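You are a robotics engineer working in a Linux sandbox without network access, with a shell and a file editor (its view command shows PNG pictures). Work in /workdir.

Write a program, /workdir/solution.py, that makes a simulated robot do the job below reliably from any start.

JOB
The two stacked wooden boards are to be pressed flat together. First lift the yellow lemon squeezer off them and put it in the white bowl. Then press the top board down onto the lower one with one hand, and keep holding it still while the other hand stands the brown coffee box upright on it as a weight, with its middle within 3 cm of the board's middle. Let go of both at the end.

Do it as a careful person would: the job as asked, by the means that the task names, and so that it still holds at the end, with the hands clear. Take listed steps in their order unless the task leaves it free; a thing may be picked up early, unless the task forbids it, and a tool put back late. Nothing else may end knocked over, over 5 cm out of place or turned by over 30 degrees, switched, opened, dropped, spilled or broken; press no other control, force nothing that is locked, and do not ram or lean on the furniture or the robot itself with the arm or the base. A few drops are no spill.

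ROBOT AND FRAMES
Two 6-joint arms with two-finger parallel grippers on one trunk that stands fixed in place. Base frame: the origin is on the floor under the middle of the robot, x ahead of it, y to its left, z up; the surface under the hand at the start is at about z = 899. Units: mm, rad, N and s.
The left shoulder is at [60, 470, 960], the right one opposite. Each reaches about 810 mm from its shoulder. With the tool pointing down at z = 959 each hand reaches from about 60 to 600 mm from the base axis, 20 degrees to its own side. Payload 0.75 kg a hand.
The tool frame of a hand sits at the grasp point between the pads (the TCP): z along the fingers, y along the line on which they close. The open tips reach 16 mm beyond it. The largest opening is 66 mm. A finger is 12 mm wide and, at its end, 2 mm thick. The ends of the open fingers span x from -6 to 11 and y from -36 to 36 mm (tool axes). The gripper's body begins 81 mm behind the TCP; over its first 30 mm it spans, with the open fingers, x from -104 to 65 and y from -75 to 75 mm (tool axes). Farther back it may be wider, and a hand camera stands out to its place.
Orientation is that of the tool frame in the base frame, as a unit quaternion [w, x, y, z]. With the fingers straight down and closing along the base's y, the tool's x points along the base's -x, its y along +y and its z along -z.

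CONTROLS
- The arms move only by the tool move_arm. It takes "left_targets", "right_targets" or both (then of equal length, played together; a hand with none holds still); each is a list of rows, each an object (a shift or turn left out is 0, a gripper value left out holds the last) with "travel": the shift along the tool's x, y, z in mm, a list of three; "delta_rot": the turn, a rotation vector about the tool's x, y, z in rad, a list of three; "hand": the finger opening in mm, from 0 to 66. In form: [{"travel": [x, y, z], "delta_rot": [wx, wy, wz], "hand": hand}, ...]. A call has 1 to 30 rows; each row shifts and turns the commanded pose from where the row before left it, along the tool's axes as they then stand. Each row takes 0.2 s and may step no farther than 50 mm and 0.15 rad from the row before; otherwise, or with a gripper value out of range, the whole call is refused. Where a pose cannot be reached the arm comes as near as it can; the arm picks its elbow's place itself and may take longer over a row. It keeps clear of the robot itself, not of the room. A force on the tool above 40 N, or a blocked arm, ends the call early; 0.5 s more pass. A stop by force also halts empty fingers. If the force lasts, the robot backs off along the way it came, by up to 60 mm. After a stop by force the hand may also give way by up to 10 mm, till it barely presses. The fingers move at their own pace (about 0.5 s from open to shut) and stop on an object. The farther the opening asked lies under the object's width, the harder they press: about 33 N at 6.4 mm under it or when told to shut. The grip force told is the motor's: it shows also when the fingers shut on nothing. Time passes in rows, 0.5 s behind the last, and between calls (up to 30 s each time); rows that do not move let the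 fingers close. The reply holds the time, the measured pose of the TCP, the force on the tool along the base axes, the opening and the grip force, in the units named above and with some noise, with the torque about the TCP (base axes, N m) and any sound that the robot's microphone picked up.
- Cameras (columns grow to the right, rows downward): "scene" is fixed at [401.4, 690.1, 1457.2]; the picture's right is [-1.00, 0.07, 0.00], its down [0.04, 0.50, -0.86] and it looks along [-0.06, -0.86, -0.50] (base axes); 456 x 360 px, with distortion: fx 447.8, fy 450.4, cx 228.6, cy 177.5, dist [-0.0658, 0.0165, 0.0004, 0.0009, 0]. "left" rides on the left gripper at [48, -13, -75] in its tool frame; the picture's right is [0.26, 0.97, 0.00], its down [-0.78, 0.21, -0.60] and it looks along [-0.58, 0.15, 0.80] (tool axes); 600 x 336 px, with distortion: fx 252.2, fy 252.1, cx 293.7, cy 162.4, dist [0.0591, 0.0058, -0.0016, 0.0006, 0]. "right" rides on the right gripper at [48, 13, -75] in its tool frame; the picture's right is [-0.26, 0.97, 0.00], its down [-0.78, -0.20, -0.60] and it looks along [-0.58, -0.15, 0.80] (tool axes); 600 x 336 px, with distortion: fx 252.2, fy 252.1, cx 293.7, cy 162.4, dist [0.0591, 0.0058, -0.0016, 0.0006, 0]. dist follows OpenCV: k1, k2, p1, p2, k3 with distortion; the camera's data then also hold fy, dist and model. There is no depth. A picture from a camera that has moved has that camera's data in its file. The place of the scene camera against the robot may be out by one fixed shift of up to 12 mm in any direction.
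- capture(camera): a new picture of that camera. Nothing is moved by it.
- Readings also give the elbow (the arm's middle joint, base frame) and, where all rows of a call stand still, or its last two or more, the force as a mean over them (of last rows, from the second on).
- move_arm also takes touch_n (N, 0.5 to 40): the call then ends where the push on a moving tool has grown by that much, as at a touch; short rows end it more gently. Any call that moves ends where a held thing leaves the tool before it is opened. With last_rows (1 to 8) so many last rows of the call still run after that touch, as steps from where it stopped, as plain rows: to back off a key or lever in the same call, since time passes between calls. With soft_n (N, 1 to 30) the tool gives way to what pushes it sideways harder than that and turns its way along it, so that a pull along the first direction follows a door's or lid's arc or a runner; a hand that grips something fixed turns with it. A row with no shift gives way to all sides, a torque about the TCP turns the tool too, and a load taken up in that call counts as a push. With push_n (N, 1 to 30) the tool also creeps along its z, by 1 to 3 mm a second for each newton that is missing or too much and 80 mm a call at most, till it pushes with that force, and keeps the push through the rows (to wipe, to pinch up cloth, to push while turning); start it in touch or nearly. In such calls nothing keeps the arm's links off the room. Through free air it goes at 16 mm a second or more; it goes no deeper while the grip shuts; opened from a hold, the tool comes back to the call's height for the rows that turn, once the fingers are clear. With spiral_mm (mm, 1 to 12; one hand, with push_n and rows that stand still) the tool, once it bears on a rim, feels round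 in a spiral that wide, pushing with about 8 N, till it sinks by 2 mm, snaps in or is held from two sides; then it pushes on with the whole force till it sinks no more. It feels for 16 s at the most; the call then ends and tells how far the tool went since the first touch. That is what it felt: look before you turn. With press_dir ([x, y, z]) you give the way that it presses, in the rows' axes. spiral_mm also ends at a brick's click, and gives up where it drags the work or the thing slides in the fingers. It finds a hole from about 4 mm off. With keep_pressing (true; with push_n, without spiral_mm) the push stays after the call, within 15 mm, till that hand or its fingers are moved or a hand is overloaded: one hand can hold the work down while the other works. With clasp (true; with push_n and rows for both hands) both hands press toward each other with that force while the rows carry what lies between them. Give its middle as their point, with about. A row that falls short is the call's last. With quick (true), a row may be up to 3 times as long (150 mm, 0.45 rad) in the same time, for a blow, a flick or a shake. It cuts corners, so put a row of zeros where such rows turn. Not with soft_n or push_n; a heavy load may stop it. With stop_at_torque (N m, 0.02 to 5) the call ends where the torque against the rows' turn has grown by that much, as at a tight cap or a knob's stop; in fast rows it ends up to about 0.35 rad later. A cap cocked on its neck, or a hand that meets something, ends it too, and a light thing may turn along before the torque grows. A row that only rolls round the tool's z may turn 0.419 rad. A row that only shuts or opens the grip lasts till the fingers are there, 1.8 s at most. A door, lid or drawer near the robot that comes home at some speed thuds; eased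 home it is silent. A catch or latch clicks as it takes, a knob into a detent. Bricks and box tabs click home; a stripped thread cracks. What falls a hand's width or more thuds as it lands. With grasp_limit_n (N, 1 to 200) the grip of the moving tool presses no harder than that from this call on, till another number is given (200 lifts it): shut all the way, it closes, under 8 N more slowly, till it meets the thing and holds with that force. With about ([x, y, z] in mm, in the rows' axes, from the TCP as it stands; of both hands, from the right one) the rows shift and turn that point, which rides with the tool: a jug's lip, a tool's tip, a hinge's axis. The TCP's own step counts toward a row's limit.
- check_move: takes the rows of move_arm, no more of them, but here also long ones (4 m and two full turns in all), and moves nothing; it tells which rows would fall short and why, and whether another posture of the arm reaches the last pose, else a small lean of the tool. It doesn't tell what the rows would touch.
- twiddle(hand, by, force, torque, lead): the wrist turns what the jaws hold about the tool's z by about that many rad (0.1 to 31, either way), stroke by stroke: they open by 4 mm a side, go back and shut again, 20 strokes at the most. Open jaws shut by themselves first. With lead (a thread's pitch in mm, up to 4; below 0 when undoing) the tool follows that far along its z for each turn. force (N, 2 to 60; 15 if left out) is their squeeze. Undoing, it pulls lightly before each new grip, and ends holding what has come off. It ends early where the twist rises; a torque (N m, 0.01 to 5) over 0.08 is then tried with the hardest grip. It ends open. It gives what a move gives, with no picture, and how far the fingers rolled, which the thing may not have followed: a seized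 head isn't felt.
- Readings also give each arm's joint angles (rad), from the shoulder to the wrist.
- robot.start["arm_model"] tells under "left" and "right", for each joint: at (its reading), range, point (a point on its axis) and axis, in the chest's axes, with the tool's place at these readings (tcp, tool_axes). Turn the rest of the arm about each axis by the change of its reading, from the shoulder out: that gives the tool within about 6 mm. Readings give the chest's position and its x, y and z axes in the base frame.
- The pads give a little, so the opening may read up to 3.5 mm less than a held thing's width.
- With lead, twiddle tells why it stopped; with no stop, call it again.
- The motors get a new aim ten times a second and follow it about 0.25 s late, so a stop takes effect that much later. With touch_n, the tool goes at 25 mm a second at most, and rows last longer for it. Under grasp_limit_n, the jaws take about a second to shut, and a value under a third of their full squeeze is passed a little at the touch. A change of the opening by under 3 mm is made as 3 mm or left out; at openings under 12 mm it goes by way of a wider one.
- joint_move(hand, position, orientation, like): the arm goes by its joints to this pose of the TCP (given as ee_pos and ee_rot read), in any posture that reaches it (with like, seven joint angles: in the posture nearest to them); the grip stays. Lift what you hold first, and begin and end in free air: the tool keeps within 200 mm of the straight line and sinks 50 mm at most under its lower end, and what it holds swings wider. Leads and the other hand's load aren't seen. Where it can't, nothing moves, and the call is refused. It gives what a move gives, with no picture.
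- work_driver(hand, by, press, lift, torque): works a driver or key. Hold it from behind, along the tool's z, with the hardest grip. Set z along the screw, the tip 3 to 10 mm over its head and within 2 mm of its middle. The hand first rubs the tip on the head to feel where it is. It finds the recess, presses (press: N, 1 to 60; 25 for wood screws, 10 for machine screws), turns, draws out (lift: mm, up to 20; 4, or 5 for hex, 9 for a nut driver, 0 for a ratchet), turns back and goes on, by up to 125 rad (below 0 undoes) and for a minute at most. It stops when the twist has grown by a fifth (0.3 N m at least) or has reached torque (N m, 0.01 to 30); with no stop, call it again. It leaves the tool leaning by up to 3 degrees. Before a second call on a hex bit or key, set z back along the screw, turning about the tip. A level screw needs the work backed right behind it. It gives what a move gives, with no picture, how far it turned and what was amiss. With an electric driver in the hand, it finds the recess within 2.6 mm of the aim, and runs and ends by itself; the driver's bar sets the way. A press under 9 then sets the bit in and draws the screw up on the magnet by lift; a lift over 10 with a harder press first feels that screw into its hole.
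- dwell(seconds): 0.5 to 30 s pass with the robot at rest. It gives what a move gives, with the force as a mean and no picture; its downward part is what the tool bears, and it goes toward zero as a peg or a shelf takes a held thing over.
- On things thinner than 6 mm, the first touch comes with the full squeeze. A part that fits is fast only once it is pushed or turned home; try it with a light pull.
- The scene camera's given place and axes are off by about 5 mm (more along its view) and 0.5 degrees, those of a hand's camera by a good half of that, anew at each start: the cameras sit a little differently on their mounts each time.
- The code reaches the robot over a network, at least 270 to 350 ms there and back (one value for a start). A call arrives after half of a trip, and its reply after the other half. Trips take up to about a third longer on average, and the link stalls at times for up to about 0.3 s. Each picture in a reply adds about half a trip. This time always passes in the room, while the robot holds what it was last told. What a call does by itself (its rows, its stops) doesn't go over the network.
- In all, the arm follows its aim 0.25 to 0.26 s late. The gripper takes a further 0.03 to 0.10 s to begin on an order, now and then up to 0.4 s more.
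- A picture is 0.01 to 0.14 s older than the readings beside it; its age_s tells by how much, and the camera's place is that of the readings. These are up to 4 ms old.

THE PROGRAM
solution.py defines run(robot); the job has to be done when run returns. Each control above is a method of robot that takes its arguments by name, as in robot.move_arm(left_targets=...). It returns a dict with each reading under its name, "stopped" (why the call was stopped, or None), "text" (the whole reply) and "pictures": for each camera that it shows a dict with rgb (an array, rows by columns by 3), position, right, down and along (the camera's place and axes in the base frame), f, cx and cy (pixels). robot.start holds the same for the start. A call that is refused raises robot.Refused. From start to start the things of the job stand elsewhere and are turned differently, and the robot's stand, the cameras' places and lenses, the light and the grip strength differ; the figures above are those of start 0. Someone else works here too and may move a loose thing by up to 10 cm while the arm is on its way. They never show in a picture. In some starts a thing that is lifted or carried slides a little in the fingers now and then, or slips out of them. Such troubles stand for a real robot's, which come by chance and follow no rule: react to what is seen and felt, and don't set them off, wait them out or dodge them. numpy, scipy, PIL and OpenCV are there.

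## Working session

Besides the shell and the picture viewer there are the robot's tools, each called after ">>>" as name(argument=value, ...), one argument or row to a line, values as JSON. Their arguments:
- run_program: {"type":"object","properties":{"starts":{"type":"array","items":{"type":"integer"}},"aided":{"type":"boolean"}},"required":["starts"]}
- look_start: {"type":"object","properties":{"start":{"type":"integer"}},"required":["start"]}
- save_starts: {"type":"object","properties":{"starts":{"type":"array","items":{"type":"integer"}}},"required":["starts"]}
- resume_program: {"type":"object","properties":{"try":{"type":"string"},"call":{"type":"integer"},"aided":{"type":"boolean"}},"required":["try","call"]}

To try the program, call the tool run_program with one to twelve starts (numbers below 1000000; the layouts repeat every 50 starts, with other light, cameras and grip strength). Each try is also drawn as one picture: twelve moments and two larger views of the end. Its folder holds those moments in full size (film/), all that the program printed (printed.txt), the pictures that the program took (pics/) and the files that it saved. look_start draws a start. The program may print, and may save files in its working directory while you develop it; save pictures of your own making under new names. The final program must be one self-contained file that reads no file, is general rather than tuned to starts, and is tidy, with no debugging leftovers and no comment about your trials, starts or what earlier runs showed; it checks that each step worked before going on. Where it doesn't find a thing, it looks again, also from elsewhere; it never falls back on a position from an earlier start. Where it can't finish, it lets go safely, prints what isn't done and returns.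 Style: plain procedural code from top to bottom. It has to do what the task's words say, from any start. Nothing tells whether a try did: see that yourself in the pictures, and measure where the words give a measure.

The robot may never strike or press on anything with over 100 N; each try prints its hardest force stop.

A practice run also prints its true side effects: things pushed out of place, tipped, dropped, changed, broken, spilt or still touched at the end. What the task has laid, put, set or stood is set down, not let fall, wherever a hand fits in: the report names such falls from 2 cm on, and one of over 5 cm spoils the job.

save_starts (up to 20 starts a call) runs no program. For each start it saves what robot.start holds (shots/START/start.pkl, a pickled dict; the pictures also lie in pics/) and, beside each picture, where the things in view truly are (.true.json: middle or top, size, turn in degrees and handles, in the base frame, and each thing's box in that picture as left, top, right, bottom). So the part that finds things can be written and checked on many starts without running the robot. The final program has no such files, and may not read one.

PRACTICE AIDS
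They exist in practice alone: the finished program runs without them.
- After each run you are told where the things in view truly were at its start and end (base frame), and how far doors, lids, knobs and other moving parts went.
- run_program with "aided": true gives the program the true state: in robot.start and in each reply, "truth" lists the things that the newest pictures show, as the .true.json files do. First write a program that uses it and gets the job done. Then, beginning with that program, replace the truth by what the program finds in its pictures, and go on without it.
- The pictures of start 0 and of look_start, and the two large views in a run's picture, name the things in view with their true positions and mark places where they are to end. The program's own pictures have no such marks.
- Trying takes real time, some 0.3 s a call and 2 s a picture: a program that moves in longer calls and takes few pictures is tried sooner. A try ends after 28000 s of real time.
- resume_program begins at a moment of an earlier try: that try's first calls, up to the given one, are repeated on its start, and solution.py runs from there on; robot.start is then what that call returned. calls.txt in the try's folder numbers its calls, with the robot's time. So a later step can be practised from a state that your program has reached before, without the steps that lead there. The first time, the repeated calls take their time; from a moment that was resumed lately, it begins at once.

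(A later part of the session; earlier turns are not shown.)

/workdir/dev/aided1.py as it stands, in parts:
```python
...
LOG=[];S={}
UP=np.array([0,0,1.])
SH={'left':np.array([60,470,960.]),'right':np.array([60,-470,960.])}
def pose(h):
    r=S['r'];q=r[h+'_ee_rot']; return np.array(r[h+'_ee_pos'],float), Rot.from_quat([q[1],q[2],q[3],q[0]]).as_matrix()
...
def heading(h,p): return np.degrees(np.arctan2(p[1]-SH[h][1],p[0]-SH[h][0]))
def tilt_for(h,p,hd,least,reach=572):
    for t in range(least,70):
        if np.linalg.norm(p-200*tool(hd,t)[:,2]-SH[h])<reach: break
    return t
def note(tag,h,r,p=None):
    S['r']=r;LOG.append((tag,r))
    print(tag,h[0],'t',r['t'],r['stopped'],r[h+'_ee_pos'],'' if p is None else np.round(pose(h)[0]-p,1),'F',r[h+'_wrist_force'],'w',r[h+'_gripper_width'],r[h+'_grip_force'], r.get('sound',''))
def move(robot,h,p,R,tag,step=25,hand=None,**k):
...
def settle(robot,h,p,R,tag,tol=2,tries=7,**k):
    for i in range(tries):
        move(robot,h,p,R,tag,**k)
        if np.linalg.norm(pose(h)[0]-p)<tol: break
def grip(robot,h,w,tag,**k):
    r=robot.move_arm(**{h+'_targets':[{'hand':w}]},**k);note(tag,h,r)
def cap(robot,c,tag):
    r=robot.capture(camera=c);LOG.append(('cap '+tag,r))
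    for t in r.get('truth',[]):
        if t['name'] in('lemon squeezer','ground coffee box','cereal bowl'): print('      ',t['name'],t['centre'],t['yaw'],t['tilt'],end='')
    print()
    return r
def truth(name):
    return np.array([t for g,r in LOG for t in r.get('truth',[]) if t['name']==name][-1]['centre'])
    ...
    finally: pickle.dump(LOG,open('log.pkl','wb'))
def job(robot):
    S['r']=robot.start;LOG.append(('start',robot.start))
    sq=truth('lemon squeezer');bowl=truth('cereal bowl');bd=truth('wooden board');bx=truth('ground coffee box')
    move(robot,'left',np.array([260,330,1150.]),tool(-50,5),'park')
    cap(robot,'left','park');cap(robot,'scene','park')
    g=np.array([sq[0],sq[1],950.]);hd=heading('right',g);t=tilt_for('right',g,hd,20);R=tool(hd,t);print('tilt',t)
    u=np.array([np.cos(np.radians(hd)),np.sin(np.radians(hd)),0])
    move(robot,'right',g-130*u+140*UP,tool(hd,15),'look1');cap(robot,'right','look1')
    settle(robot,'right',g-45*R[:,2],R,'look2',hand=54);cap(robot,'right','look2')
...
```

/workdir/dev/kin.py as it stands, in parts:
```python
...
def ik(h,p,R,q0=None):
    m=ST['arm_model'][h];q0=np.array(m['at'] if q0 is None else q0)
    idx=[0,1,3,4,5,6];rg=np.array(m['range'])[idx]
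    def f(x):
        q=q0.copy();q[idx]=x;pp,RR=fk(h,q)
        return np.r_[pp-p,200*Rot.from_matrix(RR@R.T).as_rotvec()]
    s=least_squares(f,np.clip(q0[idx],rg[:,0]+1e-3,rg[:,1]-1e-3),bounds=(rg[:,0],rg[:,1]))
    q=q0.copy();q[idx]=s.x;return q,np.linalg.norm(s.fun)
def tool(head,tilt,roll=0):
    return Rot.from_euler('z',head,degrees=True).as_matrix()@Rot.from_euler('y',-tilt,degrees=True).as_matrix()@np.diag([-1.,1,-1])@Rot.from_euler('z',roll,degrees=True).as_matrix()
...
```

View /workdir/dev/t.png

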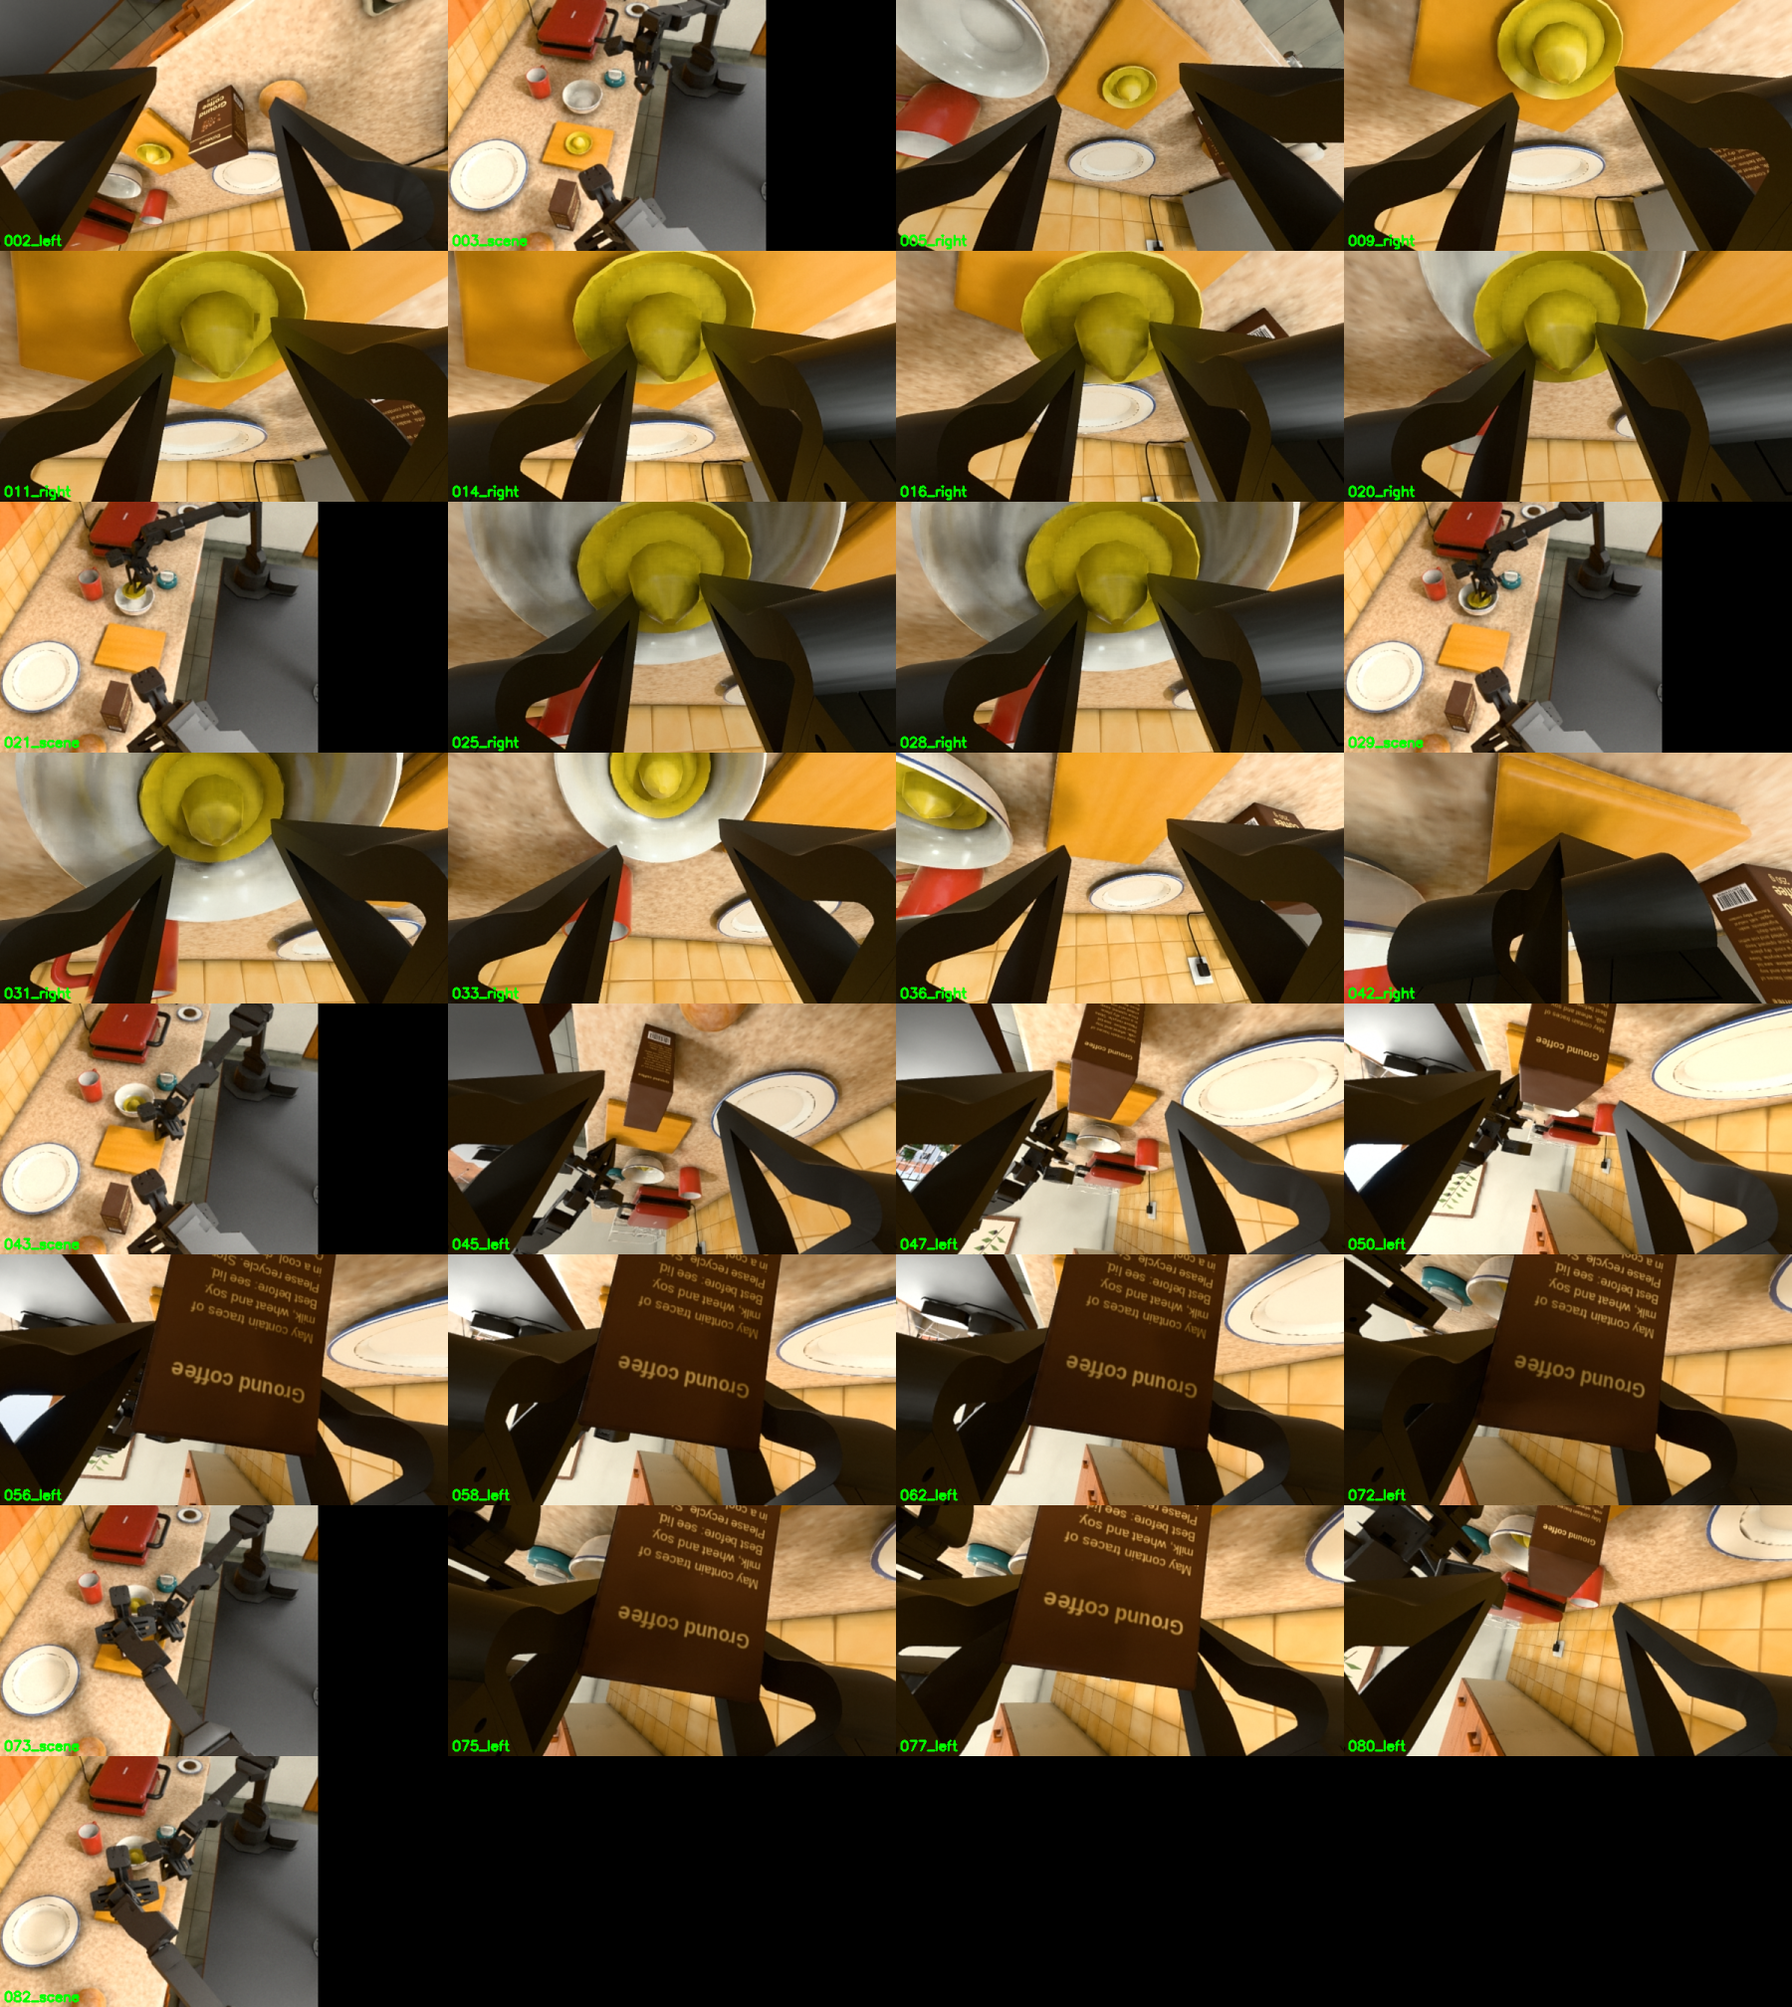

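```bash
cd /workdir; cat > dev/clear.py <<'EOF'
from kin import *
import itertools
from scipy.spatial import cKDTree
def blk(x,y,z,n=6): return np.array(list(itertools.product(np.linspace(*x,n),np.linspace(*y,2*n),np.linspace(*z,n))))
def gripper(w,side):
    P=[]
    for s in(-1,1):
        for f in np.linspace(0,1,12):
            P.append(blk((-6-22*f,11+28*f),(s*w/2,s*(w/2+2+40*f)),(16-97*f,16-97*f),3))
    P+=[blk((-35,40),(-75,75),(-81,-125)),blk((-104,-40),(-24,24),(-81,-145)),blk((-30,30),(-32,32),(-125,-230)),blk((35,65),(side*13-13,side*13+13),(-65,-95),3)]
    return np.vstack(P)
def place(P,p,R): return P@R.T+p
GL=gripper(66,-1);GR=gripper(0,1)
def gap(rp,rR,lp,lR,hd):
    box=blk((-42.5,42.5),(-25,25),(-112,28))@Rot.from_euler('z',hd,degrees=True).as_matrix().T
    T=cKDTree(place(GR,rp,rR))
    return min(T.query(place(GL,lp+[0,0,dz],lR))[0].min() for dz in(0,20,40)),min(T.query(box+lp+[0,0,dz])[0].min() for dz in(0,30))
print('seen',gap(np.array([365,-45,942.]),tool(35,25),np.array([449,6,1067.]),tool(-68,45),-68))
c=np.array([440,0,924.])
for off,hd,t,roll in itertools.product([(-78,-58)],[10,25,40],[30,38,45],[0,-45,-90]):
    R=tool(hd,t,roll);p=c+[*off,3]-16*R[:,2]
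    G=place(GR,p,R);low=G[GR[:,2]<-60]
    bw=min(np.hypot(np.maximum(np.hypot(G[:,0]-440-bx,G[:,1]+by)-70,0),np.maximum(G[:,2]-959,0)).min() for bx in(-70,-30,10) for by in(172,))
    q,e=ik('right',p+[50,50,0],R)
    print(off,hd,t,roll,[np.round(gap(p,R,c+[0,0,112],tool(lh,50),lh)) for lh in(-90,-75)],'low',round(low[:,2].min()),'bowl',round(bw),round(np.linalg.norm(p+[50,50,0]-200*R[:,2]-[60,-470,960])),np.round(q,1))
EOF
python3 dev/clear.py; python3 -c "
import cv2,numpy as np
P='runs/004_start1/pics/'
a=cv2.resize(cv2.imread(P+'073_scene.png')[90:290,90:330],None,fx=3,fy=3,interpolation=cv2.INTER_CUBIC);b=cv2.resize(cv2.imread(P+'080_left.png')[:200,:300],None,fx=3,fy=3,interpolation=cv2.INTER_CUBIC)
cv2.imwrite('dev/t.png',(255*(np.hstack([a,b])/255)**.6).astype(np.uint8))"
```

```text
seen (np.float64(1.5383380465203431), np.float64(11.137161342766944))
(-78, -58) 10 30 0 [array([15., 13.]), array([11., 23.])] low 965 bowl 25 530 [ 1.1  0.6  0.   1.2 -0.5  1.1  1.1]
(-78, -58) 10 30 -45 [array([10., 35.]), array([ 7., 33.])] low 965 bowl 14 530 [ 1.1  0.6  0.   1.2 -0.5  1.1  0.3]
(-78, -58) 10 30 -90 [array([30., 40.]), array([25., 47.])] low 974 bowl 21 530 [ 1.1  0.6  0.   1.2 -0.5  1.1 -0.5]
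(-78, -58) 10 38 0 [array([29., 33.]), array([25., 41.])] low 951 bowl 24 510 [ 1.1  0.5  0.   1.3 -0.7  0.9  1.2]
(-78, -58) 10 38 -45 [array([27., 51.]), array([21., 49.])] low 951 bowl 14 510 [ 1.1  0.5  0.   1.3 -0.7  0.9  0.4]
(-78, -58) 10 38 -90 [array([46., 53.]), array([40., 64.])] low 957 bowl 17 510 [ 1.1  0.5  0.   1.3 -0.7  0.9 -0.3]
(-78, -58) 10 45 0 [array([45., 50.]), array([38., 59.])] low 938 bowl 23 495 [ 1.1  0.5  0.   1.4 -0.9  0.9  1.4]
(-78, -58) 10 45 -45 [array([42., 51.]), array([34., 62.])] low 938 bowl 13 495 [ 1.1  0.5  0.   1.4 -0.9  0.9  0.6]
(-78, -58) 10 45 -90 [array([60., 54.]), array([54., 64.])] low 943 bowl 12 495 [ 1.1  0.5  0.   1.4 -0.9  0.9 -0.1]
(-78, -58) 25 30 0 [array([15., 13.]), array([11., 22.])] low 965 bowl 13 512 [ 1.   0.5  0.   1.3 -0.4  0.9  0.8]
(-78, -58) 25 30 -45 [array([24., 43.]), array([15., 46.])] low 965 bowl 9 512 [ 1.   0.5  0.   1.3 -0.4  0.9 -0. ]
(-78, -58) 25 30 -90 [array([38., 40.]), array([33., 48.])] low 974 bowl 11 512 [ 1.   0.5  0.   1.3 -0.4  0.9 -0.8]
(-78, -58) 25 38 0 [array([34., 32.]), array([28., 41.])] low 951 bowl 11 487 [ 1.1  0.5  0.   1.5 -0.6  0.7  0.9]
(-78, -58) 25 38 -45 [array([41., 52.]), array([33., 62.])] low 951 bowl 7 487 [ 1.1  0.5  0.   1.5 -0.6  0.7  0.2]
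(-78, -58) 25 38 -90 [array([55., 53.]), array([49., 62.])] low 957 bowl 10 487 [ 1.1  0.5  0.   1.5 -0.6  0.7 -0.6]
(-78, -58) 25 45 0 [array([51., 50.]), array([43., 58.])] low 938 bowl 8 467 [ 1.1  0.4  0.   1.6 -0.8  0.6  1.2]
(-78, -58) 25 45 -45 [array([57., 52.]), array([48., 63.])] low 938 bowl 4 467 [ 1.1  0.4  0.   1.6 -0.8  0.6  0.4]
(-78, -58) 25 45 -90 [array([69., 53.]), array([63., 62.])] low 943 bowl 7 467 [ 1.1  0.4  0.   1.6 -0.8  0.6 -0.4]
(-78, -58) 40 30 0 [array([20.,  9.]), array([13., 18.])] low 965 bowl 1 500 [ 1.   0.5  0.   1.4 -0.2  0.8  0.4]
(-78, -58) 40 30 -45 [array([40., 34.]), array([29., 40.])] low 965 bowl 6 500 [ 1.   0.5  0.   1.4 -0.2  0.8 -0.4]
(-78, -58) 40 30 -90 [array([43., 36.]), array([40., 42.])] low 974 bowl 2 500 [ 1.   0.5  0.   1.4 -0.2  0.8 -1.2]
(-78, -58) 40 38 0 [array([38., 28.]), array([32., 36.])] low 951 bowl 0 472 [ 1.   0.4  0.   1.5 -0.3  0.6  0.5]
(-78, -58) 40 38 -45 [array([56., 51.]), array([47., 57.])] low 951 bowl 0 472 [ 1.   0.4  0.   1.5 -0.3  0.6 -0.3]
(-78, -58) 40 38 -90 [array([60., 50.]), array([56., 59.])] low 957 bowl 0 472 [ 1.   0.4  0.   1.5 -0.3  0.6 -1.1]
(-78, -58) 40 45 0 [array([55., 46.]), array([49., 52.])] low 938 bowl 0 449 [ 1.   0.4  0.   1.7 -0.6  0.4  0.8]
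(-78, -58) 40 45 -45 [array([71., 53.]), array([62., 64.])] low 938 bowl 0 449 [ 1.   0.4  0.   1.7 -0.6  0.4 -0. ]
(-78, -58) 40 45 -90 [array([75., 51.]), array([71., 60.])] low 943 bowl 0 449 [ 1.   0.4  0.   1.7 -0.6  0.4 -0.8]
```

View /workdir/dev/t.png

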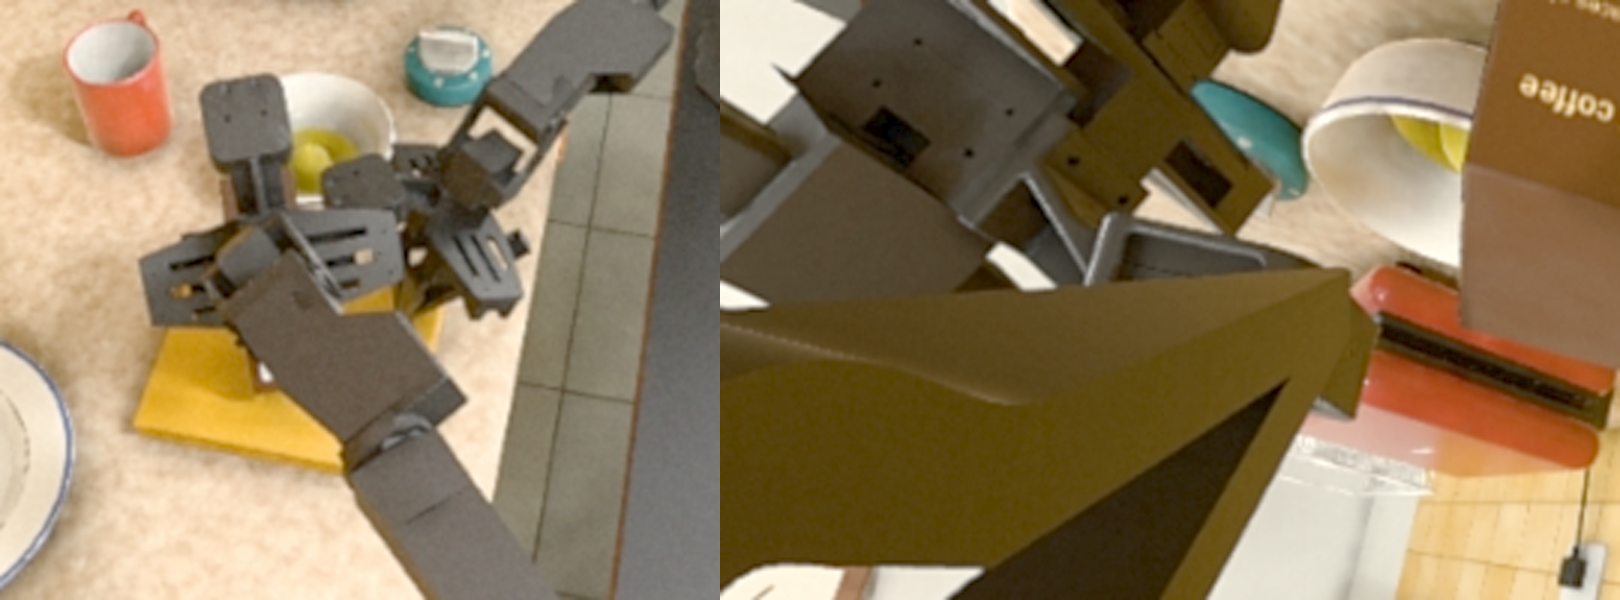

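```bash
cd /workdir; python3 - <<'EOF'
s=open('dev/aided1.py').read()
s=s[:s.index('def job(robot):')]+'''
def thing(name):
    return [t for g,r in LOG for t in r.get('truth',[]) if t['name']==name][-1]
def push(robot,h,n,rows,tag,**k):
    r=robot.move_arm(**{h+'_targets':[{}]*rows},push_n=n,press_dir=(pose(h)[1].T@-UP).tolist(),**k);note(tag,h,r);return r
def job(robot):
    S['r']=robot.start;LOG.append(('start',robot.start))
    move(robot,'left',np.array([250,330,1150.]),tool(-50,5),'park')
    cap(robot,'scene','park')
    for attempt in range(3):
        sq=truth('lemon squeezer')
        g=sq+8*UP;hd=heading('right',g);t=tilt_for('right',g,hd,20);R=tool(hd,t);print('tilt',t)
        u=np.array([np.cos(np.radians(hd)),np.sin(np.radians(hd)),0])
        p=g-150*u+150*UP
        move(robot,'right',p,tool(hd,tilt_for('right',p,hd,10)),'look1');cap(robot,'right','sq1')
        settle(robot,'right',g-40*R[:,2]-25*u+10*UP,R,'look2',hand=54,tol=3);cap(robot,'right','sq2')
        if np.linalg.norm(truth('lemon squeezer')-sq)>4: continue
        settle(robot,'right',g,R,'grasp',step=10)
        grip(robot,'right',0,'shut',grasp_limit_n=15)
        settle(robot,'right',np.r_[g[:2],1015],R,'lift',tol=8,step=10);cap(robot,'right','sqlift')
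        if S['r']['right_gripper_width']<10: grip(robot,'right',66,'open');continue
        for i in range(2):
            bowl=truth('cereal bowl');hb=heading('right',bowl);R=tool(hb,max(t-12,18))
            b=np.array([bowl[0],bowl[1],1010.])
            settle(robot,'right',b,R,'over bowl',tol=4);cap(robot,'right','overbowl')
            if np.linalg.norm(truth('cereal bowl')-bowl)<4: break
        if S['r']['right_gripper_width']<10: grip(robot,'right',66,'open');continue
        b[2]=950;settle(robot,'right',b,R,'in bowl',tol=4,step=10)
        push(robot,'right',3,12,'lower');cap(robot,'scene','lowered')
        grip(robot,'right',54,'open')
        p=pose('right')[0];move(robot,'right',p+100*UP-10*u,R,'up',step=15)
        break
    bowl=truth('cereal bowl');u=np.array([np.cos(np.radians(hb)),np.sin(np.radians(hb)),0])
    move(robot,'right',np.r_[bowl[:2],1060]-80*u,tool(hb,10),'lookbowl',hand=66);cap(robot,'right','bowl')
    bd=truth('wooden board')
    tip=np.array([bd[0]-78,bd[1]-56,924.]);R=tool(8,40,-90)
    p=tip-16*R[:,2]+3*UP
    move(robot,'right',p+130*UP-[30,0,0],tool(30,20),'lookboard');cap(robot,'right','board1')
    move(robot,'right',p+90*UP-[30,0,0],R,'over press');cap(robot,'right','board2')
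    settle(robot,'right',p+15*UP,R,'near press',hand=0,tol=4,step=15)
    push(robot,'right',12,15,'press',keep_pressing=True)
    cap(robot,'scene','press')
    p=np.array([bd[0]-50,bd[1]+170,1120]);hd=heading('left',bd)-15
    move(robot,'left',p,tool(hd,tilt_for('left',p,hd,10)),'lookboard');cap(robot,'left','board3')
    for attempt in range(3):
        bx=truth('ground coffee box');hd=(thing('ground coffee box')['yaw']+180)%180-180
        u=np.array([np.cos(np.radians(hd)),np.sin(np.radians(hd)),0])
        g=bx+42*UP;R=tool(hd,45)
        p=g-120*u+110*UP
        move(robot,'left',p,tool(hd,tilt_for('left',p,hd,15)),'look1');cap(robot,'left','box1')
        settle(robot,'left',g-80*R[:,2],R,'look2',tol=3);cap(robot,'left','box2')
        if np.linalg.norm(truth('ground coffee box')-bx)>4: continue
        settle(robot,'left',g,R,'grasp',step=10)
        grip(robot,'left',0,'shut',grasp_limit_n=20)
        settle(robot,'left',np.r_[g[:2],1060],R,'lift',tol=6,step=10);cap(robot,'left','boxlift')
        if S['r']['left_gripper_width']<10: grip(robot,'left',66,'open');continue
        p=np.array([bd[0],bd[1],1012+24+20.])
        for hd in range(-90,-40,2):
            R=tool(hd,45)
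            if np.linalg.norm(p-200*R[:,2]-SH['left'])<572: break
        print('heading',hd)
        settle(robot,'left',p,R,'over board',tol=4,step=15);cap(robot,'scene','overboard')
        if S['r']['left_gripper_width']<10: grip(robot,'left',66,'open');continue
        push(robot,'left',4,12,'lower');cap(robot,'left','boxdown')
        print(S['r']['right_ee_pos'],S['r']['right_wrist_force'])
        grip(robot,'left',66,'open')
        move(robot,'left',pose('left')[0]-110*R[:,2],R,'back',step=12)
        u=np.array([np.cos(np.radians(hd)),np.sin(np.radians(hd)),0])
        p=np.r_[bd[:2],1130]-170*u
        move(robot,'left',p,tool(hd,tilt_for('left',p,hd,15)),'check');cap(robot,'left','check')
        break
    print(S['r']['right_ee_pos'],S['r']['right_wrist_force'])
    p,R=pose('right');move(robot,'right',p-60*R[:,2]+50*UP,R,'back',step=12);cap(robot,'scene','end')
'''
open('dev/aided2.py','w').write(s);open('solution.py','w').write(s)
EOF
```

```text
(no output)
```

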